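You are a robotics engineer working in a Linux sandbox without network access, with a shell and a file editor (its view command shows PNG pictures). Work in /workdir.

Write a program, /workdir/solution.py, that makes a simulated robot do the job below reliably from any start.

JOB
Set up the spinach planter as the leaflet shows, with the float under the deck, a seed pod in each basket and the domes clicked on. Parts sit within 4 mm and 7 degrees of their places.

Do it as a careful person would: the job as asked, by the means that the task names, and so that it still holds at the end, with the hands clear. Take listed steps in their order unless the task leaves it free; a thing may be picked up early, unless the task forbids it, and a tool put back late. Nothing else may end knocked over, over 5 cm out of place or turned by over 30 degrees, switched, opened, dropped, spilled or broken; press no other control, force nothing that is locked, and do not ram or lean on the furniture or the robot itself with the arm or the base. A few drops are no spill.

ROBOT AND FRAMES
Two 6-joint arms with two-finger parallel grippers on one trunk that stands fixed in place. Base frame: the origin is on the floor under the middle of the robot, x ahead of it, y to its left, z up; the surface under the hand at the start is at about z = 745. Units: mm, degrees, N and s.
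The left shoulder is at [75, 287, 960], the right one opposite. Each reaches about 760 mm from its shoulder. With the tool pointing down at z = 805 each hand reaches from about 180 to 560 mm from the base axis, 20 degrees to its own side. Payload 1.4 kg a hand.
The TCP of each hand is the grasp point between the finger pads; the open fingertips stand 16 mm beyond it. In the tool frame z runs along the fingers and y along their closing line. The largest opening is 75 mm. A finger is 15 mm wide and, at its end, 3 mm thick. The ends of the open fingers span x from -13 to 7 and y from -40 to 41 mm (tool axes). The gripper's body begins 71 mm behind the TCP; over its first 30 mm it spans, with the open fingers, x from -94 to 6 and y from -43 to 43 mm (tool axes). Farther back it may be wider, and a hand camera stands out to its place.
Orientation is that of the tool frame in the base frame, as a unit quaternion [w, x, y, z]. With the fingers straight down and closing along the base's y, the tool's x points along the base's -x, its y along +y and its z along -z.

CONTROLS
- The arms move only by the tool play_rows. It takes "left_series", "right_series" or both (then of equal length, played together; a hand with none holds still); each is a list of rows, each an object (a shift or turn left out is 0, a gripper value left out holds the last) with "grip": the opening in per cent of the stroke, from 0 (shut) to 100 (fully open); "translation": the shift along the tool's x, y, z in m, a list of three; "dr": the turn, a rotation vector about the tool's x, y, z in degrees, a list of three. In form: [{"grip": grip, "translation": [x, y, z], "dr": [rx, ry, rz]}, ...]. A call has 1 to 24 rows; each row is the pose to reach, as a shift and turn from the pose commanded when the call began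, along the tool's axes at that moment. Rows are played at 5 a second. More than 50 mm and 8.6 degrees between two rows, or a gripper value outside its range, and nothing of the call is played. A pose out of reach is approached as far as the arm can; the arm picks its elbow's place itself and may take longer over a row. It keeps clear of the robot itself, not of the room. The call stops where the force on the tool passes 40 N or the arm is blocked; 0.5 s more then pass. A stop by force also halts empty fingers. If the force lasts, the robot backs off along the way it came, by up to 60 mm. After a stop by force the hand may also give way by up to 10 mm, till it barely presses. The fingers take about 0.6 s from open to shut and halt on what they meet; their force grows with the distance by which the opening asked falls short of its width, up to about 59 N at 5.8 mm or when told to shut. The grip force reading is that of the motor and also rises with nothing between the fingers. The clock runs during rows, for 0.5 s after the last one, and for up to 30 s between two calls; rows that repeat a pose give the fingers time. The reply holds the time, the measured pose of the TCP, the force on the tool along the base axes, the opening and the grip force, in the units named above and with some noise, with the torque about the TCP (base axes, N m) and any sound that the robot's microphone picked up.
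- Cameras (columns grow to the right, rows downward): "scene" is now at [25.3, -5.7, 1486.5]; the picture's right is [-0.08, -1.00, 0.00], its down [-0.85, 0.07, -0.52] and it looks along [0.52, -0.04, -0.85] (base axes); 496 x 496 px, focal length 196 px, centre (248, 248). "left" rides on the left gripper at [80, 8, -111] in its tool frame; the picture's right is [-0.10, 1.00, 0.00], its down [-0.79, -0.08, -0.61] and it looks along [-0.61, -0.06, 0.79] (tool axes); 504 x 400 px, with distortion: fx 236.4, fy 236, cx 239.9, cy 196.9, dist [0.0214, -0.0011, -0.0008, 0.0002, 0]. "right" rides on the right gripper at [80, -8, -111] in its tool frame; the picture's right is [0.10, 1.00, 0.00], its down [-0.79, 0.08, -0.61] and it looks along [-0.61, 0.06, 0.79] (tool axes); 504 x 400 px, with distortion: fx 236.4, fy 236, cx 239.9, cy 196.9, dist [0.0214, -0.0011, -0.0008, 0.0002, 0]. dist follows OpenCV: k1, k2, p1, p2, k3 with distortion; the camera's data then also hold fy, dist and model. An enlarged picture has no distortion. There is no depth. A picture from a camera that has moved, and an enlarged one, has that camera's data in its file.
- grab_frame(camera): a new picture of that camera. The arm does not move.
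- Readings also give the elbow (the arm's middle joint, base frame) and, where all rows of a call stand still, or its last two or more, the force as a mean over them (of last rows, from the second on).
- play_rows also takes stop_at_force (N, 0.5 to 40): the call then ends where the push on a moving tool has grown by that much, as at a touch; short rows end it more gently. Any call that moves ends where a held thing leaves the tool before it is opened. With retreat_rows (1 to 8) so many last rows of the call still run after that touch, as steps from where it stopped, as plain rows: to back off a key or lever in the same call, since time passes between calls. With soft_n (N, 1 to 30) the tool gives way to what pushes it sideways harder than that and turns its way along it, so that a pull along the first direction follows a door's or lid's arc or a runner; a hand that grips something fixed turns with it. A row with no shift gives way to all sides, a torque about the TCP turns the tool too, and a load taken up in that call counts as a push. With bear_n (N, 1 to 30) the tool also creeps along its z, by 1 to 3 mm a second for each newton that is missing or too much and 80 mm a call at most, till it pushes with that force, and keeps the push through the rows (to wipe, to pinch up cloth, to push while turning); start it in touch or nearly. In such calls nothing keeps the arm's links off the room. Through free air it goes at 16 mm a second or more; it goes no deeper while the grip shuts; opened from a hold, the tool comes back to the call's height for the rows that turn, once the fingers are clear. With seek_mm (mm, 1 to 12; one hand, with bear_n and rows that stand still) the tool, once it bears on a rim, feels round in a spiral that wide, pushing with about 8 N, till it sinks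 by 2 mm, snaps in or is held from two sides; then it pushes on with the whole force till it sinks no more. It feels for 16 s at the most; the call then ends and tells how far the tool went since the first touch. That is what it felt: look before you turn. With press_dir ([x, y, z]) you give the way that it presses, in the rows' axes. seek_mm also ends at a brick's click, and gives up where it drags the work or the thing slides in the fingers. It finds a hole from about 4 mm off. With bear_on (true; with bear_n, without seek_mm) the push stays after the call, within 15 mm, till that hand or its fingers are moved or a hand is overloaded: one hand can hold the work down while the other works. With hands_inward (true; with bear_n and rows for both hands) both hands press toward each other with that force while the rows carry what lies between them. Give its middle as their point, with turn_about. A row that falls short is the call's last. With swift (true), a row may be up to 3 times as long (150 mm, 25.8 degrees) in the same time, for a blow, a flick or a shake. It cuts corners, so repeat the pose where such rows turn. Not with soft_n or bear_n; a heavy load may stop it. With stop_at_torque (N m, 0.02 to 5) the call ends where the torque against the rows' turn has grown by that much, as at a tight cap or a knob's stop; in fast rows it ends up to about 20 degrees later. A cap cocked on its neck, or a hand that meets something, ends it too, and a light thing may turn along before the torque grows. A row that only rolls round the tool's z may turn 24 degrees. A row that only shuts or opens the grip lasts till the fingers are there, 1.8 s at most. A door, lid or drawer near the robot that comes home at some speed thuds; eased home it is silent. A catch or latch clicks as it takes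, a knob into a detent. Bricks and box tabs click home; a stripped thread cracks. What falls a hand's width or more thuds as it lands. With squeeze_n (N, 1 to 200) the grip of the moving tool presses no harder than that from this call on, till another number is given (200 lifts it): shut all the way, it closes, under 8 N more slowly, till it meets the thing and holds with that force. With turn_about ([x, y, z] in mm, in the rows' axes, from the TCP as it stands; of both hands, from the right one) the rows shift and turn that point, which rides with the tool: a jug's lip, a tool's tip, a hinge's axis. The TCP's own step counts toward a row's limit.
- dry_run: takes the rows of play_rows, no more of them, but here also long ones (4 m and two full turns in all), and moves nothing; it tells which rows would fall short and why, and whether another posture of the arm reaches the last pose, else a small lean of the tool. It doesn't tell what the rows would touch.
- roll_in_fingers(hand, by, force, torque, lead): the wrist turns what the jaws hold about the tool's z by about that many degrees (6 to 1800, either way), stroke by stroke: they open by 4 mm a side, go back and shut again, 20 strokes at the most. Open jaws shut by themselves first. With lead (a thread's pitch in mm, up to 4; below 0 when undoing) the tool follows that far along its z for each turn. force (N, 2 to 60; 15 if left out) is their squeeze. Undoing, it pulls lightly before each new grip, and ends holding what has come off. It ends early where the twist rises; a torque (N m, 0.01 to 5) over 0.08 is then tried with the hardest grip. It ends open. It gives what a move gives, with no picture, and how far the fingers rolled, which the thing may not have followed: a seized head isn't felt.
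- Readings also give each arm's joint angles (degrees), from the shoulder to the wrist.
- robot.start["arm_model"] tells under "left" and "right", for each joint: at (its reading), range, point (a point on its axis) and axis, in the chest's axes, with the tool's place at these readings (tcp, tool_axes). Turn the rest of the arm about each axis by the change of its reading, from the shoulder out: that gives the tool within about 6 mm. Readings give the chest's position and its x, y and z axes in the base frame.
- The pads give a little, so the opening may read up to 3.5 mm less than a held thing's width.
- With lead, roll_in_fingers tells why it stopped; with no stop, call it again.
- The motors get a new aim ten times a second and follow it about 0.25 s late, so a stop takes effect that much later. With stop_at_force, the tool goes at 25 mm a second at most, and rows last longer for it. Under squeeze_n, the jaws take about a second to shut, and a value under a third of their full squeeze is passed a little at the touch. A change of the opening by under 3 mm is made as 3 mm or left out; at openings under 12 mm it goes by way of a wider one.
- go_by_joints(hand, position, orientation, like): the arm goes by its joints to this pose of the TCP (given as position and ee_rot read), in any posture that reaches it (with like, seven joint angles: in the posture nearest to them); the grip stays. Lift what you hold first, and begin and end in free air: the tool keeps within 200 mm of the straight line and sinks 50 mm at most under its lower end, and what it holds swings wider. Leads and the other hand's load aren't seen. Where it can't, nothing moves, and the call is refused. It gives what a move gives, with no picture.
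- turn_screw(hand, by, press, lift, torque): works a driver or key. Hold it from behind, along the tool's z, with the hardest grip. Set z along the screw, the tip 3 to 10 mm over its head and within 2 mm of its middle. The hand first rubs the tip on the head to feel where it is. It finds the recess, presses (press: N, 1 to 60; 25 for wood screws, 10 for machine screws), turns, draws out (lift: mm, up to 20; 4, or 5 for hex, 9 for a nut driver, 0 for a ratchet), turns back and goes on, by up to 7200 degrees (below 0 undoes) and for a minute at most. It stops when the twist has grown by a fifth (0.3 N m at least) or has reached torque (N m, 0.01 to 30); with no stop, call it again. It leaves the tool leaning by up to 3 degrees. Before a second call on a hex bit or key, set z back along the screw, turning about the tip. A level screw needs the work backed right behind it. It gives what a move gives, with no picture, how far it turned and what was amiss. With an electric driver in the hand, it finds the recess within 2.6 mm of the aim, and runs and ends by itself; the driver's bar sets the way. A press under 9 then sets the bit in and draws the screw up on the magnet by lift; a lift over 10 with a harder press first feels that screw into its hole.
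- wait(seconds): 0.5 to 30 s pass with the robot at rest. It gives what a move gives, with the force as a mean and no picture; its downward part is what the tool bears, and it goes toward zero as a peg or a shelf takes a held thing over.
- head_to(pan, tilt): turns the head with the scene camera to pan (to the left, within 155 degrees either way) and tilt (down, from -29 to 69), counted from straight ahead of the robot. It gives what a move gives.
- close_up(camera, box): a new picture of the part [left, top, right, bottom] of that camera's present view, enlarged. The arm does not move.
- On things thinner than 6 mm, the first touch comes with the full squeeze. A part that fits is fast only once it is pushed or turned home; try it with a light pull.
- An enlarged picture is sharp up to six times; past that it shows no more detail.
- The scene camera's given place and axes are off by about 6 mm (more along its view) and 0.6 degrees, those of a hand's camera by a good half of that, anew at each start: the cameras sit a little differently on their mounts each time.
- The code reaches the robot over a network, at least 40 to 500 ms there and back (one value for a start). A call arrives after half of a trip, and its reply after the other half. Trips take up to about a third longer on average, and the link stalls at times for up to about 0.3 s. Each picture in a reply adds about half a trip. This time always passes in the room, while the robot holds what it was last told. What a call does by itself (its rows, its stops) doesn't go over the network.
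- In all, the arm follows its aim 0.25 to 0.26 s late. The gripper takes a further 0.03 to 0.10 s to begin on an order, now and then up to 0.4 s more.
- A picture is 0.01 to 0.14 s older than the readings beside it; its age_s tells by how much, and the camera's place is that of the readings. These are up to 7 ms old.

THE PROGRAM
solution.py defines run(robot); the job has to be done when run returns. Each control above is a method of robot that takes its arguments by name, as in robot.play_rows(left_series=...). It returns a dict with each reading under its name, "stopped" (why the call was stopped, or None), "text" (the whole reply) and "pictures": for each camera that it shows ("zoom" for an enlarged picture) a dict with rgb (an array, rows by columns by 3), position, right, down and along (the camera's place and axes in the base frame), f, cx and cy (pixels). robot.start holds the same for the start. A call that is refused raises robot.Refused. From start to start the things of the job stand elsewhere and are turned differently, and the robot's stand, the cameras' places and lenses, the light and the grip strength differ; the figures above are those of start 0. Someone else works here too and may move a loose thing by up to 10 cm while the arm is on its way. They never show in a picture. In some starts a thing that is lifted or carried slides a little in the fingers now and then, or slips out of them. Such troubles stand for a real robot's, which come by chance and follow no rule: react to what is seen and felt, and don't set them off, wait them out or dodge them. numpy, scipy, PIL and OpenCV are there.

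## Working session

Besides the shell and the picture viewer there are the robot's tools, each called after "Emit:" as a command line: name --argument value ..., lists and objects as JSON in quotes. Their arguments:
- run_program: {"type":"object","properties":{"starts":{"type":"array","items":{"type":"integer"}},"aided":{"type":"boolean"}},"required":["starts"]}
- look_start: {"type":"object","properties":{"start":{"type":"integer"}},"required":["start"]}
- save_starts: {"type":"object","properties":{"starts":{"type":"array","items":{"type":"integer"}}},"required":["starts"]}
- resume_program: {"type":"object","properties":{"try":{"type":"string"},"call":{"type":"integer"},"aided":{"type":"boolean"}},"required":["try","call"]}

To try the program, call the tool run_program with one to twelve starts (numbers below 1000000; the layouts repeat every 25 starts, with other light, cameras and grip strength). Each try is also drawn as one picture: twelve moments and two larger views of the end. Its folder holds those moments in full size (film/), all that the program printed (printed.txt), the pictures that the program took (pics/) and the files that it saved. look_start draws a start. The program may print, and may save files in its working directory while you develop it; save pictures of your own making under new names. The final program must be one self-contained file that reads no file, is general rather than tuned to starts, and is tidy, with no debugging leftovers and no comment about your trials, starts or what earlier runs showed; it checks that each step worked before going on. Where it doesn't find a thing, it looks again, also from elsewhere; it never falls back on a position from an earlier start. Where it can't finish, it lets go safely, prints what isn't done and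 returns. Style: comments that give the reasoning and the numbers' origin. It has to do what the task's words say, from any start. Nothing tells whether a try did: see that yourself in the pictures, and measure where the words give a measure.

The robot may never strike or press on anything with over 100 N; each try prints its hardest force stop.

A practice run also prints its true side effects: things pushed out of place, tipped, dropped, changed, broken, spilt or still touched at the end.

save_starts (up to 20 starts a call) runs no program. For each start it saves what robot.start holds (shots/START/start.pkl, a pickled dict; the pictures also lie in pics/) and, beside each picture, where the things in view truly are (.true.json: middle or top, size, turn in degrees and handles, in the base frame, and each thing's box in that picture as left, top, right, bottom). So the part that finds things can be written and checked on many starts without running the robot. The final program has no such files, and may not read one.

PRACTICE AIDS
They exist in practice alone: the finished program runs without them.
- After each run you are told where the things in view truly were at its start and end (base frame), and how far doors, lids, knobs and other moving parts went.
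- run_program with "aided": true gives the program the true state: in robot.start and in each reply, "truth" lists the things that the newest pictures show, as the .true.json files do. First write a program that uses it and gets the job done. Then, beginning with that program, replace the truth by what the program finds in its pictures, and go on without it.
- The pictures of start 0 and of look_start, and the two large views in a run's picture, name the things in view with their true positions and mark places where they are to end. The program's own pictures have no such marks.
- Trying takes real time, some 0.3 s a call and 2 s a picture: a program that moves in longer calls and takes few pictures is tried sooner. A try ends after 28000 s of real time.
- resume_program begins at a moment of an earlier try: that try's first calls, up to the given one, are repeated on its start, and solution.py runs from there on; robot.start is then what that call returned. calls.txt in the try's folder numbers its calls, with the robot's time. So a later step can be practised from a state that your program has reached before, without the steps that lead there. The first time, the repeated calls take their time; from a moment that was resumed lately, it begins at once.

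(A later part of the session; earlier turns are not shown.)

```bash
cd /workdir && cat src/10_geometry.py src/20_vision.py
```

```text
from collections import namedtuple

import cv2
import numpy as np
from scipy.spatial import ConvexHull
from scipy.spatial.transform import Rotation

# ---------------------------------------------------------------------------
# Rigid geometry. A pose is a 4 x 4 matrix; lengths are mm, angles degrees.
# ---------------------------------------------------------------------------
X, Y, Z = np.eye(3)
HANDS = ("left", "right")
OTHER = {"left": "right", "right": "left"}
SIDE = {"left": 1.0, "right": -1.0}


def vec(*values):
    return np.array(values, float)


def norm(v):
    return float(np.linalg.norm(v))


def unit(v):
    return np.asarray(v, float) / max(norm(v), 1e-12)


def turn(rotvec):
    """Rotation matrix of a rotation vector in degrees."""
    return cv2.Rodrigues(np.radians(np.asarray(rotvec, float)))[0]


def rotvec(R):
    return Rotation.from_matrix(R[:3, :3]).as_rotvec(degrees=True)


def angle(a, b):
    return float(np.degrees(np.arctan2(norm(np.cross(a, b)), np.dot(a, b))))


def swing(a, b):
    """The least rotation that takes direction a to direction b."""
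    axis = np.cross(a, b)
    if norm(axis) < 1e-9:
        axis = np.cross(a, X if abs(a[0]) < 0.9 else Y)
    return turn(unit(axis) * angle(a, b))


def pose(p=(0, 0, 0), R=None):
    T = np.eye(4)
    T[:3, 3] = p
    if R is not None:
        T[:3, :3] = R
    return T


def inv(T):
    return pose(-T[:3, :3].T @ T[:3, 3], T[:3, :3].T)


def apply(T, points):
    return np.asarray(points, float) @ T[:3, :3].T + T[:3, 3]


def shifted(T, d):
    return pose(T[:3, 3] + d, T[:3, :3])


def nudged(T, step):
    """T shifted by step[:3] and turned about its own origin by step[3:], in base axes."""
    return pose(T[:3, 3] + step[:3], turn(step[3:]) @ T[:3, :3])


def gap(A, B):
    """The step that nudges pose A to pose B."""
    return np.r_[B[:3, 3] - A[:3, 3], rotvec(B[:3, :3] @ A[:3, :3].T)]


def heading(v):
    return float(np.degrees(np.arctan2(v[1], v[0])))


def tool_axes(yaw, lean=0.0):
    """Fingers down, then leant about their closing line so that they point towards `yaw`."""
    return turn(Z * yaw) @ turn(Y * -lean) @ np.diag([-1.0, 1.0, -1.0])


# ---------------------------------------------------------------------------
# Arm kinematics, read off robot.start["arm_model"]. Both arms are described
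# alike by six angles: base yaw, shoulder, elbow, wrist pitch, wrist yaw, roll.
# ---------------------------------------------------------------------------
BASE = {hand: vec(60, 300 * SIDE[hand], 960) for hand in HANDS}
SHOULDER_OUT, UPPER_ARM = 20.0, 264.0
FOREARM, FOREARM_BEND = float(np.hypot(245, 60)), float(np.degrees(np.arctan2(60, 245)))
WRIST, HAND_LENGTH, TCP_OFFSET = 74.0, 166.3, 44.0
LOWEST = vec(-140, -80, 16, -88, -88, -118)
HIGHEST = vec(140, 118, 175, 88, 88, 118)


def links(hand, q):
    """The frames after each of the six joints, and last the tool's pose."""
    frames = [pose(BASE[hand], turn(Z * q[0]))]
    for offset, spin in (((SHOULDER_OUT, 0, 0), Y * q[1]), ((0, 0, UPPER_ARM), Y * q[2]),
                         ((-60, 0, 245), Y * q[3]), ((0, 0, WRIST), X * q[4]),
                         ((0, 0, 0), Z * q[5]), ((TCP_OFFSET, 0, HAND_LENGTH), Z * 0)):
        frames.append(frames[-1] @ pose(offset, turn(spin)))
    return frames


def forward(hand, q):
    return links(hand, q)[-1]


def inverse(hand, T):
    """The joint angles (elbow up) for a tool pose, or None where the arm is too short."""
    R = T[:3, :3]
    wrist = T[:3, 3] - TCP_OFFSET * R[:, 0] - HAND_LENGTH * R[:, 2] - BASE[hand]
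    yaw = heading(wrist)
    R = turn(Z * -yaw) @ R
    side = -np.degrees(np.arcsin(np.clip(R[1, 2], -1, 1)))
    pitch = np.degrees(np.arctan2(R[0, 2], R[2, 2])) % 360
    roll = heading(((turn(Y * pitch) @ turn(X * side)).T @ R)[:, 0])
    out = np.hypot(wrist[0], wrist[1]) - SHOULDER_OUT - WRIST * np.sin(np.radians(pitch))
    up = wrist[2] - WRIST * np.cos(np.radians(pitch))
    c = (out ** 2 + up ** 2 - UPPER_ARM ** 2 - FOREARM ** 2) / (2 * UPPER_ARM * FOREARM)
    if abs(c) > 1:
        return None
    bend = np.arccos(c)
    shoulder = np.degrees(np.arctan2(out, up) - np.arctan2(FOREARM * np.sin(bend), UPPER_ARM + FOREARM * c))
    elbow = np.degrees(bend) + FOREARM_BEND
    return vec(yaw, shoulder, elbow, pitch - shoulder - elbow, side, roll)


def slack(q):
    """How many degrees the nearest joint is from the end of its range."""
    return -99.0 if q is None else float(min((q - LOWEST).min(), (HIGHEST - q).min()))


def joints_of(reply, hand):
    a = reply[hand + "_joint angles"]
    s = -SIDE[hand]
    return vec(s * a[0], a[1], a[3], a[4], s * (a[5] - 90), s * a[6])


def tool_of(reply, hand):
    w, x, y, z = reply[hand + "_ee_rot"]
    return pose(reply[hand + "_position"], Rotation.from_quat([x, y, z, w]).as_matrix())


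# ---------------------------------------------------------------------------
# Pictures, and the fitting of a known shape to the edges in them
# ---------------------------------------------------------------------------
class View:
    """One picture with its lens and the pose of its camera."""

    def __init__(self, picture):
        self.rgb = picture["rgb"]
        self.smooth = cv2.GaussianBlur(self.rgb.astype(np.float32), (0, 0), 0.6)
        self.size = vec(self.rgb.shape[1], self.rgb.shape[0])
        self.f = vec(picture["f"], picture.get("fy", picture["f"]))
        self.centre = vec(picture["cx"], picture["cy"]) - 0.5  # to OpenCV's pixel centres
        self.dist = np.asarray(picture.get("dist", np.zeros(5)), float)
        u, _, vt = np.linalg.svd(np.column_stack([picture["right"], picture["down"], picture["along"]]))
        self.given = pose(picture["position"], u @ vt)
        self.pose = self.given.copy()
        self.blockers = []  # solids that hide what lies behind them
        self.fingers = []   # solids against which no edge is trusted, before or behind

    @property
    def eye(self):
        return self.pose[:3, 3]

    def lens(self, points):
        """Pixels of points given in the camera's own frame."""
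        p = points[..., :2] / np.maximum(points[..., 2:], 1.0)
        if self.dist.any():
            k1, k2, p1, p2, _ = self.dist
            x, y = np.clip(p[..., 0], -2, 2), np.clip(p[..., 1], -2, 2)
            r2 = x * x + y * y
            s = 1 + k1 * r2 + k2 * r2 * r2
            p = np.stack([x * s + 2 * p1 * x * y + p2 * (r2 + 2 * x * x),
                          y * s + p1 * (r2 + 2 * y * y) + 2 * p2 * x * y], -1)
        return p * self.f + self.centre

    def project(self, points):
        return self.lens(apply(inv(self.pose), points))

    def ray(self, pixel):
        p = (np.asarray(pixel, float) - self.centre) / self.f
        p = p / (1 + self.dist[0] * (p * p).sum(-1, keepdims=True))
        d = np.concatenate([p, np.ones_like(p[..., :1])], -1) @ self.pose[:3, :3].T
        return d / np.linalg.norm(d, axis=-1, keepdims=True)

    def on_plane(self, pixel, z):
        d = self.ray(pixel)
        return self.eye + d * ((z - self.eye[2]) / d[..., 2:])

    def within(self, pixels, margin=3):
        return ((pixels > margin) & (pixels < self.size - 1 - margin)).all(-1)

    def scale(self, point):
        """Pixels per mm at a point."""
        return self.f[0] / max((point - self.eye) @ self.pose[:3, 2], 20.0)

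    def silhouette(self, solids, size=None, corner=0):
        """The pixels that some solids cover, in the whole picture or in a window of it."""
        mask = np.zeros((self.size if size is None else size)[::-1].astype(int), np.uint8)
        for solid in solids:
            local = apply(inv(self.pose), solid.points)
            if local[:, 2].max() > 20:
                pixels = np.clip(self.lens(local) - corner, -4000, 4000)
                cv2.fillConvexPoly(mask, cv2.convexHull(np.round(8 * pixels).astype(np.int32)), 1, shift=3)
        return mask

    def colours(self, pixels):
        flat = pixels.reshape(len(pixels), -1, 2).astype(np.float32)
        out = cv2.remap(self.smooth, flat, None, cv2.INTER_LINEAR, borderMode=cv2.BORDER_REPLICATE)
        return out.reshape(pixels.shape[:-1] + (3,))


class Solid:
    """The convex hull of some points: used for hiding and for keeping clear."""

    def __init__(self, points, planes=None):
        self.points = np.asarray(points, float)
        self.planes = np.unique(ConvexHull(self.points).equations.round(4), axis=0) if planes is None else planes

    def at(self, T):
        normals = self.planes[:, :3] @ T[:3, :3].T
        return Solid(apply(T, self.points), np.column_stack([normals, self.planes[:, 3] - normals @ T[:3, 3]]))

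    def distance(self, points):
        """Below zero inside; outside it never overstates the distance."""
        return (points @ self.planes[:, :3].T + self.planes[:, 3]).max(-1)

    def hides(self, eye, points):
        start = self.planes[:, :3] @ eye + self.planes[:, 3]
        rate = (points - eye) @ self.planes[:, :3].T
        t = -start / np.where(abs(rate) < 1e-9, 1e-9, rate)
        enters = np.where(rate < 0, t, 0.0).max(-1)
        leaves = np.where(rate >= 0, t, 1.0).min(-1)
        return (enters < leaves) & (enters < 1 - 1.5 / np.linalg.norm(points - eye, axis=-1))


def box(xs, ys, zs):
    return Solid([(x, y, z) for x in xs for y in ys for z in zs])


# A tone is a mix of log colours, so that the strength of the light drops out of a step in it.
# It is higher on the part's side of an edge than on the other side.
WHITE = vec(-0.5, 0.0, 1.5)   # white plastic has the blue that wood, deck and shadow lack
GREEN = vec(-2.0, 3.0, -1.0)
RED = vec(1.5, -1.5, 0.0)
DARK = vec(-1.0, -0.3, 0.3)
PALE = vec(-2.5, 1.5, 1.0)    # a clear dome or steel, against the orange of the wood
ANY = vec(0, 0, 0)            # an edge whose brighter side is not known


def logs(rgb):
    return np.log(rgb + 12.0)


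def strength(tones, inner, outer):
    """How well steps from one colour to another suit their edges' tones."""
    step, tones = logs(inner) - logs(outer), tones[:, None]
    return np.where(tones.any(-1), (step * tones).sum(-1), np.abs(step).mean(-1))


def edges(points, tangents, outward, tone, weight=1.0):
    """Edge samples as rows of: point, tangent, direction away from the part, tone, weight."""
    columns = [np.broadcast_to(c, (len(points), 3)) for c in (points, tangents, outward, tone)]
    return np.column_stack(columns + [np.full(len(points), weight)])


def line(a, b, outward, tone, step=6.0, weight=1.0):
    a, b = vec(*a), vec(*b)
    n = max(int(norm(b - a) / step), 2)
    return edges(a + (b - a) * ((np.arange(n) + 0.5) / n)[:, None], unit(b - a), outward, tone, weight)


def circle(centre, radius, tone, side=1.0, n=24, weight=1.0):
    """A level circle; side is 1 where the part lies inside it and -1 for a hole."""
    a = np.arange(n) * 2 * np.pi / n
    out = np.column_stack([np.cos(a), np.sin(a), 0 * a])
    return edges(vec(*centre) + radius * out, np.cross(Z, out), side * out, tone, weight)


def rectangle(half_x, half_y, z, tone, side=1.0, trim=2.0):
    """Four level lines; the short ones are sampled more densely so that they count enough."""
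    rows = []
    for s in (-1, 1):
        rows.append(line((s * half_x, trim - half_y, z), (s * half_x, half_y - trim, z), s * side * X, tone, 8))
        rows.append(line((trim - half_x, s * half_y, z), (half_x - trim, s * half_y, z), s * side * Y, tone, 4))
    return np.vstack(rows)


class Trace:
    """The edges of a shape at pose T that a view can show."""

    def __init__(self, view, shape, T):
        rows = shape.outline(apply(inv(T), view.eye))
        world = apply(T, rows[:, :3])
        local = apply(inv(view.pose), world)
        keep = view.within(view.lens(local)) & (local[:, 2] > 20)
        for solid in view.blockers:
            keep &= ~solid.hides(view.eye, world)
        for solid in view.fingers:
            keep &= ~solid.hides(view.eye, 3 * world - 2 * view.eye)
        rows, local = rows[keep], local[keep]
        R = view.pose[:3, :3].T @ T[:3, :3]
        self.view, self.points, self.tones, self.weights = view, rows[:, :3], rows[:, 9:12], rows[:, 12]
        self.pixels = view.lens(local)
        along = view.lens(local + 0.5 * rows[:, 3:6] @ R.T) - self.pixels
        along /= np.maximum(np.linalg.norm(along, axis=1, keepdims=True), 1e-9)
        across = np.column_stack([-along[:, 1], along[:, 0]])
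        out = view.lens(local + 0.5 * rows[:, 6:9] @ R.T) - self.pixels
        self.along, self.normals = along, across * np.sign((across * out).sum(1, keepdims=True) + 1e-12)

    def score(self, shifts, width=1.5):
        """The edges' mean contrast (-1 to 1) when the trace is moved by each of these pixel shifts."""
        at = self.pixels[:, None] + shifts
        off = width * self.normals[:, None]
        s = np.tanh(strength(self.tones, self.view.colours(at - off), self.view.colours(at + off)) / 0.4)
        return (self.weights @ (s * self.view.within(at, 1))) / max(self.weights.sum(), 1e-9)

    def search(self, reach):
        """For each edge sample, the offset to the best step along its normal and whether there is one."""
        s = np.arange(-reach - 2.5, reach + 2.6, 0.5)
        at = self.pixels[:, None] + s[:, None] * self.normals[:, None]
        rgb = sum(self.view.colours(at + k * self.along[:, None]) for k in (-1.0, 0.0, 1.0)) / 3
        inner, outer, s = rgb[:, :-5], rgb[:, 5:], (s[:-5] + s[5:]) / 2
        steps = strength(self.tones, inner, outer)
        peak = np.zeros_like(steps, bool)
        peak[:, 2:-2] = (steps[:, 2:-2] >= steps[:, 1:-3]) & (steps[:, 2:-2] > steps[:, 3:-1])
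        merit = peak * np.sqrt(np.maximum(steps, 0)) * np.exp(-0.5 * (s / (reach + 1)) ** 2)
        best = np.clip(merit.argmax(1), 2, len(s) - 3)
        i = np.arange(len(best))
        # The log tone picks the step; the plain colours place it, as blur mixes them evenly.
        change = ((inner - outer) * (inner - outer)[i, best][:, None]).sum(-1)
        near = best[:, None] + np.arange(-1, 2)
        top = near[i, change[i[:, None], near].argmax(1)]
        a, b, c = change[i, top - 1], change[i, top], change[i, top + 1]
        offset = s[top] + 0.5 * np.clip(0.5 * (c - a) / np.maximum(2 * b - a - c, 1e-6), -1, 1)
        return offset, (merit[i, best] > 0) & (steps[i, best] > 0.07)


def spread(mm, degrees):
    """The information matrix of a pose known to these standard deviations (numbers or triples)."""
    return np.diag(1 / np.r_[np.broadcast_to(mm, 3), np.broadcast_to(degrees, 3)].astype(float) ** 2)


def spread_about(pivot, T, mm, degrees):
    """The same for pose T, where the deviations are those of the frame `pivot` along its own axes."""
    A = np.kron(np.eye(2), pivot[:3, :3].T)
    A[:3, 3:] = pivot[:3, :3].T @ np.radians(np.cross(np.eye(3), pivot[:3, 3] - T[:3, 3])).T
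    return A.T @ spread(mm, degrees) @ A


class Fit:
    """The pose of a shape that best explains the edges in some views, near an expected pose.

    prior is the information matrix of `expected`. After the fit, `seen` is the information that
    the pictures alone gave, and `support` the share of the edges in view that were found.
    """

    def __init__(self, views, shape, expected, prior, start=None, reaches=(6, 4, 2.5, 2)):
        T = expected if start is None else start
        self.seen, self.support, self.count, self.pose = np.zeros((6, 6)), 0.0, 0, T
        self.covariance = np.linalg.inv(prior)
        for reach in reaches:
            traces = [t for t in (Trace(v, shape, T) for v in views) if len(t.points) >= 6]
            if not traces:
                return
            rows = [self.linearise(t, T, reach) for t in traces]
            J, offset, found, weight, share = (np.concatenate(c) for c in zip(*rows))
            step, pull = np.zeros(6), gap(T, expected)
            for width in (reach, reach / 2, reach / 3, reach / 3):
                miss = offset - J @ step
                w = found * weight * share / (1 + (miss / width) ** 2) ** 2 / (0.3 + 0.1 * reach) ** 2
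                self.seen = J.T @ (J * w[:, None])
                step = np.linalg.solve(self.seen + prior, J.T @ (w * offset) + prior @ pull)
            T = nudged(T, step)
        good = found & (abs(offset - J @ step) < 1.0)
        self.pose, self.count = T, int(good.sum())
        self.support = float(weight @ good / weight.sum())
        self.covariance = np.linalg.inv(self.seen + prior)

    @staticmethod
    def linearise(trace, T, reach):
        view = trace.view
        offset, found = trace.search(reach)
        arm = trace.points @ T[:3, :3].T
        moved = view.project(T[:3, 3] + arm + 0.05 * np.eye(3)[:, None]) - trace.pixels
        J = (moved * trace.normals).sum(-1).T / 0.05
        J = np.column_stack([J, np.radians(np.cross(arm, J))])
        # Neighbouring samples err alike, so one view counts as 40 independent ones at most.
        share = np.full(len(offset), min(1.0, 40 / max(found @ trace.weights, 1)))
        return J, offset, found, trace.weights, share


def slide(view, shape, T, radius, step=1.5):
    """T moved across the view to where its outline has the most contrast, and that contrast."""
    trace = Trace(view, shape, T)
    if len(trace.points) < 6:
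        return T, 0.0
    k = np.arange(-int(radius / step), int(radius / step) + 1) * step
    shifts = np.array([(u, v) for u in k for v in k if np.hypot(u, v) <= radius])
    score = trace.score(shifts, max(1.5, step))
    best = (score - 0.05 * ((shifts / radius) ** 2).sum(1)).argmax()
    middle = trace.pixels.mean(0)
    R = swing(view.ray(middle), view.ray(middle + shifts[best]))
    return pose(view.eye + R @ (T[:3, 3] - view.eye), R @ T[:3, :3]), float(score[best])


def scan(view, shape, T, shifts):
    """The contrast of a shape's outline when it is moved from T by each of these 3-D shifts."""
    rows = shape.outline(apply(inv(T), view.eye))
    inner, outer = (view.project(apply(T, rows[:, :3] + side * rows[:, 6:9])[:, None] + shifts) for side in (-2.5, 2.5))
    steps = strength(rows[:, 9:12], view.colours(inner), view.colours(outer))
    return (np.tanh(steps / 0.2) * view.within(outer)).mean(0)
```

```bash
cd /workdir && cat src/30_shapes.py src/40_arm.py
```

```text
# ---------------------------------------------------------------------------
# The parts. Sizes were measured in enlarged pictures. Each part's frame has its origin in the
# middle of its underside and z up as it ends; the long parts run along y, the float's end at -y.
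# ---------------------------------------------------------------------------
BENCH_Z, BOARD_Z = 745.0, 757.0  # the bench, and the 12 mm board on which the kit is laid out
BOARD_HALF = vec(160, 380)
TANK_HEIGHT, SOCKET_Y, FLOAT_Y = 70.0, 164.5, -115.0
HOLES_Y = (107.0, 51.0, -5.0, -61.0)
DECK_THICKNESS = 16.0
PAD = vec(-2, 0, 8)  # the middle of the fingertips' faces in the tool frame, 9 mm from their ends

# A way to hold a part: the tool's pose in the part's frame, the width between the fingers, and
# how much worse it is than the best way.
Grasp = namedtuple("Grasp", "pose width cost")


def grasp_at(point, R, width, cost, pad=PAD):
    return Grasp(pose(point - R @ pad, R), width, cost)


def facing(rows, eye):
    """Which edge samples have their outward side turned to the eye."""
    return ((eye - rows[:, :3]) * rows[:, 6:9]).sum(1) > 0


def cone(profile, y=0.0):
    return Solid(np.vstack([circle((0, y, z), r, ANY, n=12)[:, :3] for r, z in profile]))


def grid_of_balls(xs, ys, zs, radius):
    return np.array([(x, y, z, radius) for x in xs for y in ys for z in zs], float)


class Tank:
    name = "tank"
    solids = [box((-42, 42), (-152, 152), (0, 69.5))] + [cone([(12, 0), (12, 69.5)], y) for y in (-SOCKET_Y, SOCKET_Y)]
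    walls = solids[1:] + [box(xs, ys, (0, 70)) for s in (-1, 1) for xs, ys in
                          (((s * 26, s * 42), (-152, 152)), ((-42, 42), (s * 142, s * 152)))]

    def outline(self, eye):
        rows = [rectangle(42, 152, TANK_HEIGHT, WHITE), rectangle(30, 142, TANK_HEIGHT, WHITE, -1)]
        for s in (-1, 1):
            rim = circle((0, s * SOCKET_Y, TANK_HEIGHT), 12.5, WHITE, n=20)
            rows += [rim[abs(rim[:, 1]) > 156], circle((0, s * SOCKET_Y, TANK_HEIGHT), 8.5, WHITE, -1, n=16)]
            if s * eye[0] > 52:
                rows.append(line((s * 42, -148, 0), (s * 42, 148, 0), -Z, WHITE, 10))
        return np.vstack(rows)


class Deck:
    name, mass, squeeze, spins, middle = "deck", 0.10, 200, (0,), vec(0, 0, 8)
    solids = [box((-28.5, 28.5), (-141, 141), (0, 15.5))]
    balls = grid_of_balls((-20.5, 0, 20.5), np.linspace(-133, 133, 22), (8,), 8)
    grasps = [grasp_at(vec(0, y, z), turn(Y * tilt) @ tool_axes(yaw, lean), 57,
                       abs(lean) / 20 + abs(tilt) / 2 + abs(y) / 20 + (z - 13) / 2)
              for yaw in (-90, 90) for lean in range(-35, 41, 5) for tilt in (0, -10, 10, -18, 18)
              for y in (0, -25, 25) for z in (13, 15)]

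    def outline(self, eye):
        top = rectangle(28.5, 141, DECK_THICKNESS, GREEN)
        rows = [top[~facing(top, eye)]]
        for s in (-1, 1):
            if s * eye[0] > 28.5:
                rows.append(line((s * 28.5, -139, 0), (s * 28.5, 139, 0), -Z, GREEN, 8))
            if s * eye[1] > 141:
                rows.append(line((-26, s * 141, 0), (26, s * 141, 0), -Z, GREEN, 4))
        # A hole's far wall is green too, but darker: so brightness counts as well there.
        rows += [circle((0, y, DECK_THICKNESS), 17.5, GREEN / 2 + 0.6, -1) for y in HOLES_Y]
        return np.vstack(rows + [circle((0, FLOAT_Y, DECK_THICKNESS), 6.5, GREEN / 2 + 0.6, -1, n=12)])


class Bar:
    name, mass, squeeze, spins, middle = "light bar", 0.15, 200, (0, 180), vec(0, 0, 29)
    solids = [box((-24, 24), (-180, 180), (20, 38))] + [cone([(12, 0), (12, 20)], y) for y in (-SOCKET_Y, SOCKET_Y)]
    balls = np.vstack([grid_of_balls((-15, 0, 15), np.linspace(-171, 171, 26), (29,), 9),
                       grid_of_balls((0,), (-SOCKET_Y, SOCKET_Y), (12,), 12)])
    grasps = [grasp_at(vec(0, y, 26), turn(Y * tilt) @ tool_axes(90, lean), 48,
                       abs(lean) / 20 + abs(tilt) / 4 + abs(y) / 20)
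              for lean in range(-35, 41, 5) for tilt in (0, -8, 8, -14, 14, -20, 20) for y in (0, -25, 25)]

    def outline(self, eye):
        """The green stripe, and the silhouette of the body: a box with its edges rounded by 4 mm."""
        rows = [rectangle(3, 140, 38, GREEN, trim=1)] if eye[2] > 60 else []
        half, eye = vec(20, 176, 5), eye - self.middle
        for along, (i, j) in enumerate(((1, 2), (2, 0), (0, 1))):
            for a, b in ((-1, -1), (-1, 1), (1, -1), (1, 1)):
                if (a * eye[i] > half[i] + 4) != (b * eye[j] > half[j] + 4):
                    at = (a * np.eye(3)[i] + b * np.eye(3)[j]) * half
                    end = half * np.eye(3)[along]
                    out = unit(np.cross(end, at - eye))
                    out *= np.sign(out @ (at / half))
                    at = at + 4 * out + self.middle
                    rows.append(line(at - end, at + end, out, WHITE, 8 if along == 1 else 4))
        return np.vstack(rows)


class Holder:
    """The wooden block in which the posts come."""
    name, holes = "holder", (pose((0, -37, 0)), pose((0, 37, 0)))
    solids = [box((-20, 20), (-65, 65), (0, 39.5))]

    def outline(self, eye):
        top = rectangle(20, 65, 40, ANY)
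        foot = top[facing(top, eye)]
        foot[:, 2], foot[:, 6:9] = 0, -Z
        return np.vstack([top, foot])


class Lathe:
    """A round part: a profile of (radius, height) from the bottom up, and the tone of each stretch.

    hulls are profiles of convex pieces that enclose it. holds lists where on its axis the fingers
    may take it, as (height, width, cost). rings are circles on an end face, seen from that end only.
    """
    mass, spins = 0.0, range(0, 360, 15)

    def __init__(self, name, profile, tones, hulls, holds, centre, squeeze, rings=()):
        self.name, self.rings, self.squeeze, self.middle = name, rings, squeeze, centre * Z
        self.r, self.z = np.array(profile, float).T
        self.tones = np.broadcast_to(tones, (len(profile) - 1, 3))
        self.height, self.radius = self.z[-1], self.r.max()
        self.solids = [cone(hull) for hull in hulls]
        levels = np.union1d(self.z, np.arange(0, self.height, 5))
        self.skin = np.vstack([circle((0, 0, z), np.interp(z, self.z, self.r), ANY, n=24)[:, :3] for z in levels])
        self.balls = np.vstack([self.ring_of_balls(z) for z in np.linspace(4, self.height - 4, int(self.height / 7))])
        self.grasps = [grasp_at(height * Z, tool_axes(0, lean), width, cost + (pad - 8) / 3, PAD + (pad - 8) * Z)
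                       for height, width, cost in holds for lean in range(-180, 180, 10) for pad in (8, 11)]
        self.circles = [np.vstack([circle((0, 0, z), r, self.tones[min(i, len(self.tones) - 1)],
                                          n=max(12, int(2.4 * r))) for i, (r, z) in enumerate(profile)])]

    def ring_of_balls(self, z):
        r = np.interp(z, self.z, self.r)
        centres = circle((0, 0, z), r - 6, ANY, n=8)[:, :3] if r > 9 else [z * Z]
        return np.column_stack([centres, np.full(len(centres), 6 if r > 9 else r)])

    def outline(self, eye):
        """The silhouette: of the profile's circles and of the lines where the sight grazes its cones."""
        rows, far, towards = list(self.circles), max(np.hypot(eye[0], eye[1]), 1e-6), np.arctan2(eye[1], eye[0])
        for r0, z0, r1, z1, tone in zip(self.r, self.z, self.r[1:], self.z[1:], self.tones):
            slope = (r1 - r0) / max(z1 - z0, 1e-6)
            c = (r0 + slope * (eye[2] - z0)) / far
            if z1 - z0 > 3 and abs(c) < 1:
                for a in (towards - np.arccos(c), towards + np.arccos(c)):
                    out = vec(np.cos(a), np.sin(a), 0)
                    rows.append(line(r0 * out + z0 * Z, r1 * out + z1 * Z, out, tone, max(2.5, (z1 - z0) / 24)))
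        rows = np.vstack(rows)
        across = np.cross(rows[:, :3] - eye, rows[:, 3:6])
        across *= 0.25 / np.maximum(np.linalg.norm(across, axis=1, keepdims=True), 1e-9)
        ahead, behind = self.covers(eye, rows[:, :3] + across), self.covers(eye, rows[:, :3] - across)
        rows[:, 6:9] = np.where(ahead[:, None], -across, across) * 4
        rows = [rows[ahead != behind]]
        for z, radius, tone, side, up in self.rings:
            if (eye[2] - z) * up > 0.4 * far:
                rows.append(circle((0, 0, z), radius, tone, side, n=max(8, int(1.6 * radius)), weight=0.7))
        return np.vstack(rows)

    def covers(self, eye, points):
        """Which of the sight lines through these points pass through the part."""
        d = points - eye
        d[:, 2] = np.where(abs(d[:, 2]) < 1e-3, 1e-3, d[:, 2])
        rate = d[:, :2] / d[:, 2:]
        foot = eye[:2] - rate * eye[2]
        slope = np.diff(self.r) / np.maximum(np.diff(self.z), 1e-6)
        r0 = self.r[:-1] - slope * self.z[:-1]
        # Along a sight line, (distance from the axis)^2 - radius^2 is a parabola in the height.
        a = (rate ** 2).sum(1, keepdims=True) - slope ** 2
        b = (rate * foot).sum(1, keepdims=True) - slope * r0
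        c = (foot ** 2).sum(1, keepdims=True) - r0 ** 2
        lowest = np.clip(-b / np.where(abs(a) < 1e-12, 1e-12, a), self.z[:-1], self.z[1:])
        return np.any([(a * z + 2 * b) * z + c < 0 for z in (lowest, self.z[:-1], self.z[1:])], axis=(0, 2))


class Group:
    """Shapes that are fixed to each other, each with its pose in the group's frame."""

    def __init__(self, members):
        self.members = members
        self.pieces = [placed(shape, T) for shape, T in members]
        self.solids = sum(self.pieces, [])

    def outline(self, eye):
        out = []
        for i, (shape, T) in enumerate(self.members):
            rows = shape.outline(apply(inv(T), eye)).copy()
            rows[:, :3] = apply(T, rows[:, :3])
            rows[:, 3:6], rows[:, 6:9] = rows[:, 3:6] @ T[:3, :3].T, rows[:, 6:9] @ T[:3, :3].T
            for solid in sum(self.pieces[:i] + self.pieces[i + 1:], []):
                rows = rows[~solid.hides(eye, rows[:, :3])]
            out.append(rows)
        return np.vstack(out)


def placed(shape, T):
    return [solid.at(T) for solid in shape.solids]


TANK, DECK, BAR, HOLDER = Tank(), Deck(), Bar(), Holder()
BASKET = Lathe("basket", [(11.8, 0), (16.5, 37.4), (22, 37.5), (22, 46), (18.5, 46.1), (18.5, 53.5), (17, 55)], DARK,
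               hulls=[[(11.8, 0), (16.5, 37.5)], [(22, 37.5), (22, 46), (18.5, 55)]],
               holds=[(43, 44, 0)], centre=36, squeeze=30, rings=[(55, 15.5, vec(0.6, 0.6, 0.6), -1, 1)])
POD = Lathe("pod", [(8.3, 0), (9.2, 3), (13, 39), (13, 60), (12, 62)], DARK,
            hulls=[[(9, 0), (13, 39), (13, 62)]], holds=[(54, 26, 0), (44, 26, 2), (28, 24, 4)], centre=35, squeeze=20,
            rings=[(60.5, 2, vec(0.5, 0.5, 0), 1, 1)])
DOME = Lathe("dome", [(21.7, 0), (21.7, 17), (20, 23.5), (15.5, 29.5), (7, 33.5)], PALE,
             hulls=[[(22.5, 0), (22.5, 18), (17, 29), (7, 34)]], holds=[(12, 45, 0), (15, 45, 1), (8, 45, 2)],
             centre=16, squeeze=40, rings=[(0, 20.3, PALE, -1, -1), (0, 22.5, PALE, 1, -1)])
FLOAT = Lathe("float", [(12, 0), (15, 3), (15, 22), (12, 25), (4.5, 25.1), (4.5, 88), (2.5, 94)],
              [WHITE] * 4 + [RED] * 2, hulls=[[(15, 0), (15, 25)], [(4.5, 25), (4.5, 94)]],
              holds=[(76, 9, 0), (13, 30, 2)], centre=22, squeeze=30)
POST = Lathe("post", [(7, 0), (7, 200)], ANY, hulls=[[(7, 0), (7, 200)]],
             holds=[(115, 14, 0), (145, 14, 1), (180, 14, 2)], centre=100, squeeze=200)

# ---------------------------------------------------------------------------
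# The hand, in the tool frame, as measured in side views. A finger is a triangle that tapers
# from 102 x 25 mm at the body to 11 x 3 mm at its end.
# ---------------------------------------------------------------------------
FINGER_Z = (-62, -50, -40, -22, -10, 17)
FINGER_BACK, FINGER_THICKNESS = (-96, -80, -61, -41, -30, -5), (25, 21, 18, 12, 8, 3)


def finger_balls():
    balls, z = [], 15.0
    while z > -66:
        back, half = np.interp(z, FINGER_Z, FINGER_BACK), np.interp(z, FINGER_Z, FINGER_THICKNESS) / 2
        r = max(half, 2.0)
        balls += [(x, r, z, r) for x in np.linspace(back + r, 6 - r, int((6 - back) / max(1.8 * r, 5)) + 1)]
        z -= max(1.5 * r, 4.5)
    return np.array(balls)


FINGER = finger_balls()
PALM = np.vstack([grid_of_balls((-82, -57, -31, -7), (-33, -11, 11, 33), (-80,), 16),  # the fingers' rails
                  grid_of_balls((-44,), (0,), (-115, -140, -165), 33), [(-88, 0, -102, 17)],  # the motors
                  grid_of_balls(range(0, 75, 12), (0,), (-122,), 12), [(88, 0, -120, 21)]])  # camera and stalk


def hand_balls(opening):
    finger = FINGER + (0, opening / 2, 0, 0)
    return np.vstack([finger, finger * (1, -1, 1, 1), PALM])


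def hand_solids(opening):
    """The fingers and the palm, a little too large, for what they hide."""
    fingers = [Solid([(x, s * (opening / 2 + y), z + 1) for z, back, thick in zip(FINGER_Z, FINGER_BACK, FINGER_THICKNESS)
                      for x in (back - 1, 7.5) for y in (-1.2, thick + 1.5)]) for s in (-1, 1)]
    return fingers + [box((-96, 9), (-65, 65), (-100, -60))]


def balls_at(T, balls):
    return np.column_stack([apply(T, balls[:, :3]), balls[:, 3]])


# ---------------------------------------------------------------------------
# One arm: where its hand truly is, and how to bring it somewhere
# ---------------------------------------------------------------------------
FRICTION = vec(0.30, 0.65, 0.50, 0.38, 0.45, 0.42)  # degrees by which each joint stops short of its aim
BACKLASH = 0.15  # degrees by which the arm trails the base motor; gravity takes up the other joints' play
# Rough link masses (frame, centre, kg); they only give the shape of the sag, whose size is fitted.
MASSES = ((1, (0, 0, 132), 1.47), (2, (-50, 0, 125), 1.0), (3, (0, 0, 40), 0.47), (4, (0, 0, 20), 0.4),
          (5, (5, 0, 70), 0.7))
# The errors that are fitted at each start, as (usual value, spread): six joint offsets, the base's
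# shift and tilt, the camera's shift and tilt on its mount, and the give of joints 2 to 5 per N m.
ERRORS = np.array([(0, 0.5), (0.6, 0.6), (0, 0.6), (0, 3), (0, 2), (0, 3),
                   (0, 12), (0, 8), (3, 5), (0, 0.3), (-0.7, 0.3), (0, 0.3),
                   (0, 4), (0, 4), (0, 4), (0, 0.35), (0, 0.35), (0, 0.35),
                   (0.03, 0.015), (0.005, 0.015), (0.3, 0.15), (0.5, 0.3)])
UNMODELLED = np.diag(vec(0.4, 0.4, 0.4, 0.05, 0.05, 0.05) ** 2)  # what that model leaves, mm and degrees


class Trouble(Exception):
    """A step did not work; the message says what was seen or felt."""


def jacobian(hand, q):
    """Tool shift (mm) and turn (rad) per radian of each joint, and gravity's torque on each (N m)."""
    frames = links(hand, q)
    axes = np.array([f[:3, k] for f, k in zip(frames, (2, 1, 1, 1, 0, 2))])
    origins = np.array([f[:3, 3] for f in frames[:6]])
    torque = np.zeros(6)
    for k, centre, mass in MASSES:
        arm = apply(frames[k], centre) - origins[:k + 1]
        torque[:k + 1] += 9.81e-3 * mass * (axes[:k + 1, 1] * arm[:, 0] - axes[:k + 1, 0] * arm[:, 1])
    return np.vstack([np.cross(axes, frames[6][:3, 3] - origins).T, axes.T]), torque


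class Arm:
    def __init__(self, robot, hand):
        self.robot, self.hand = robot, hand
        self.mount = inv(tool_of(robot.start, hand)) @ View(robot.start["pictures"][hand]).given
        self.errors, self.covariance = ERRORS[:, 0].copy(), np.diag(ERRORS[:, 1] ** 2)
        self.sightings = []
        self.q = inverse(hand, tool_of(robot.start, hand))  # the motors' angles, as read
        self.aim = self.q.copy()                            # and as last commanded
        self.base_angle = self.q[0]                         # the arm's side of the base joint's play
        self.read(robot.start)

    # -- the true pose ------------------------------------------------------
    def model(self, q, errors=None, torque=None):
        e = self.errors if errors is None else errors
        torque = jacobian(self.hand, q)[1] if torque is None else torque
        sag = np.r_[0, e[18:22], 0] * torque + vec(0, 0, 0, 0.09, 0.09, 0) * np.tanh(torque / 0.05)
        base = pose(BASE[self.hand])
        return nudged(base, e[6:12]) @ inv(base) @ forward(self.hand, q + e[:6] + sag)

    def camera(self, q, errors=None, torque=None):
        e = self.errors if errors is None else errors
        return self.model(q, e, torque) @ nudged(self.mount, e[12:18])

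    @property
    def angles(self):
        return np.r_[self.base_angle, self.q[1:]]

    @property
    def tool(self):
        return self.model(self.angles)

    def solve(self, T):
        """The joint angles that truly bring the tool to T, or None."""
        asked, q = T, None
        for _ in range(3):
            q = inverse(self.hand, asked)
            if q is None:
                return None
            asked = T @ inv(self.model(q)) @ asked
        return inverse(self.hand, asked)

    def read(self, reply):
        self.reply, self.opening = reply, reply[self.hand + "_gripper_width"]
        self.moved_to(tool_of(reply, self.hand))

    def moved_to(self, T):
        q = inverse(self.hand, T)
        self.q = joints_of(self.reply, self.hand) if q is None else q
        self.base_angle = float(np.clip(self.base_angle, self.q[0] - BACKLASH, self.q[0] + BACKLASH))

    # -- the hand camera and the calibration --------------------------------
    def look(self, points=None, margin=25):
        """A picture from the hand camera; enlarged round the given base-frame points, if any."""
        whole = View(self.robot.start["pictures"][self.hand])
        whole.pose = self.camera(self.angles)
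        view = take(self.robot, self.hand, whole, points, margin)
        self.moved_to(view.given @ inv(self.mount))
        view.pose, view.angles = self.camera(self.angles), self.angles
        view.blockers = [s.at(self.tool) for s in hand_solids(self.opening)]
        return view

    def learn(self, view, fit, truth):
        """Refit the arm's errors, given that a thing that stands at `truth` appeared at fit.pose."""
        weight = fit.seen @ np.linalg.inv(np.eye(6) + UNMODELLED @ fit.seen)
        self.sightings.append((view.angles, view.pose, fit.pose, truth, weight))
        for _ in range(2):
            H = np.diag(ERRORS[:, 1] ** -2.0)
            g = H @ (ERRORS[:, 0] - self.errors)
            for q, assumed, seen, true, weight in self.sightings:
                J, expected = self.sensitivity(q, assumed, true)
                miss = gap(expected, seen)
                weight = weight / (1 + miss @ weight @ miss / 400 * (len(self.sightings) > 4))
                H, g = H + J.T @ weight @ J, g + J.T @ weight @ miss
            self.covariance = np.linalg.inv(H)
            self.errors = self.errors + self.covariance @ g

    def sensitivity(self, q, assumed, true):
        """How a thing's apparent pose changes with each error, and that apparent pose."""
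        torque = jacobian(self.hand, q)[1]
        appears = [assumed @ inv(self.camera(q, self.errors + d, torque)) @ true
                   for d in np.vstack([np.zeros(len(ERRORS)), 0.01 * np.eye(len(ERRORS))])]
        return np.column_stack([gap(appears[0], T) for T in appears[1:]]) / 0.01, appears[0]

    def doubt(self, q, T):
        """The covariance of the apparent pose of a thing at T, seen from joint angles q."""
        J = self.sensitivity(q, self.camera(q), T)[0]
        return J @ self.covariance @ J.T + UNMODELLED

    # -- moving -------------------------------------------------------------
    def play(self, aims, grip=None, **options):
        """Play joint aims as rows, five a second. Returns why it was stopped, or None."""
        for first in range(0, len(aims), 24):
            start, rows, motor = inv(forward(self.hand, self.aim)), [], self.q[0]
            for q in aims[first:first + 24]:
                D = start @ forward(self.hand, q)
                rows.append({"translation": (D[:3, 3] / 1000).tolist(), "dr": rotvec(D).tolist()})
                if grip is not None:
                    rows[-1]["grip"] = float(np.clip(grip / 0.75, 0, 100))
                motor = np.clip(motor, q[0] - FRICTION[0], q[0] + FRICTION[0])
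                self.base_angle = np.clip(self.base_angle, motor - BACKLASH, motor + BACKLASH)
            reply = self.robot.play_rows(**{self.hand + "_series": rows}, **options)
            self.aim = np.array(aims[first:first + 24][-1])
            self.read(reply)
            if reply["stopped"]:
                self.aim = self.q.copy()
                return reply["stopped"]
        return None

    def paced(self, corners, speed):
        """Rows along straight lines in joint space, easing in and out; speed in mm a row."""
        corners = np.array(corners)
        fine = np.vstack([np.linspace(a, b, 2 + int(abs(b - a).max() / 4)) for a, b in zip(corners, corners[1:])])
        tools = [forward(self.hand, q) for q in fine]
        steps = [gap(a, b) for a, b in zip(tools, tools[1:])]
        # A row may turn by 8.6 degrees and shift by 50 mm, so a degree counts as 6 mm.
        length = np.r_[0, np.cumsum([max(norm(s[:3]), 6 * norm(s[3:]), 3 * abs(b - a).max())
                                     for s, a, b in zip(steps, fine, fine[1:])])]
        n = int(length[-1] / speed) + 2
        rate = np.minimum(1.0, np.minimum(np.arange(n) + 1, n - np.arange(n)) / 2)
        at = np.cumsum(rate) / rate.sum() * length[-1]
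        return list(np.column_stack([np.interp(at, length, fine[:, j]) for j in range(6)]))

    def lead(self, goal):
        """The aim at which friction and play let the joints come to rest at `goal`."""
        way = np.sign(goal - self.angles)
        motors = goal + np.r_[way[0] * BACKLASH, np.zeros(5)]
        return motors + FRICTION * np.sign(motors - self.q)


def take(robot, camera, whole, points, margin):
    """A camera's whole picture, or an enlarged one of the part that shows these points."""
    if points is None:
        return View(robot.grab_frame(camera=camera)["pictures"][camera])
    pixels = np.clip(whole.project(points), 0, whole.size)
    low, high = pixels.min(0) - margin, pixels.max(0) + margin
    size = whole.size * np.clip(((high - low) / whole.size).max(), 1 / 6, 0.98)  # sharp up to six times
    low = np.clip((low + high - size) / 2, 0, whole.size - size)
    reply = robot.close_up(camera=camera, box=[int(v) for v in np.r_[low, low + size]])
    return View(reply["pictures"]["zoom"])
```

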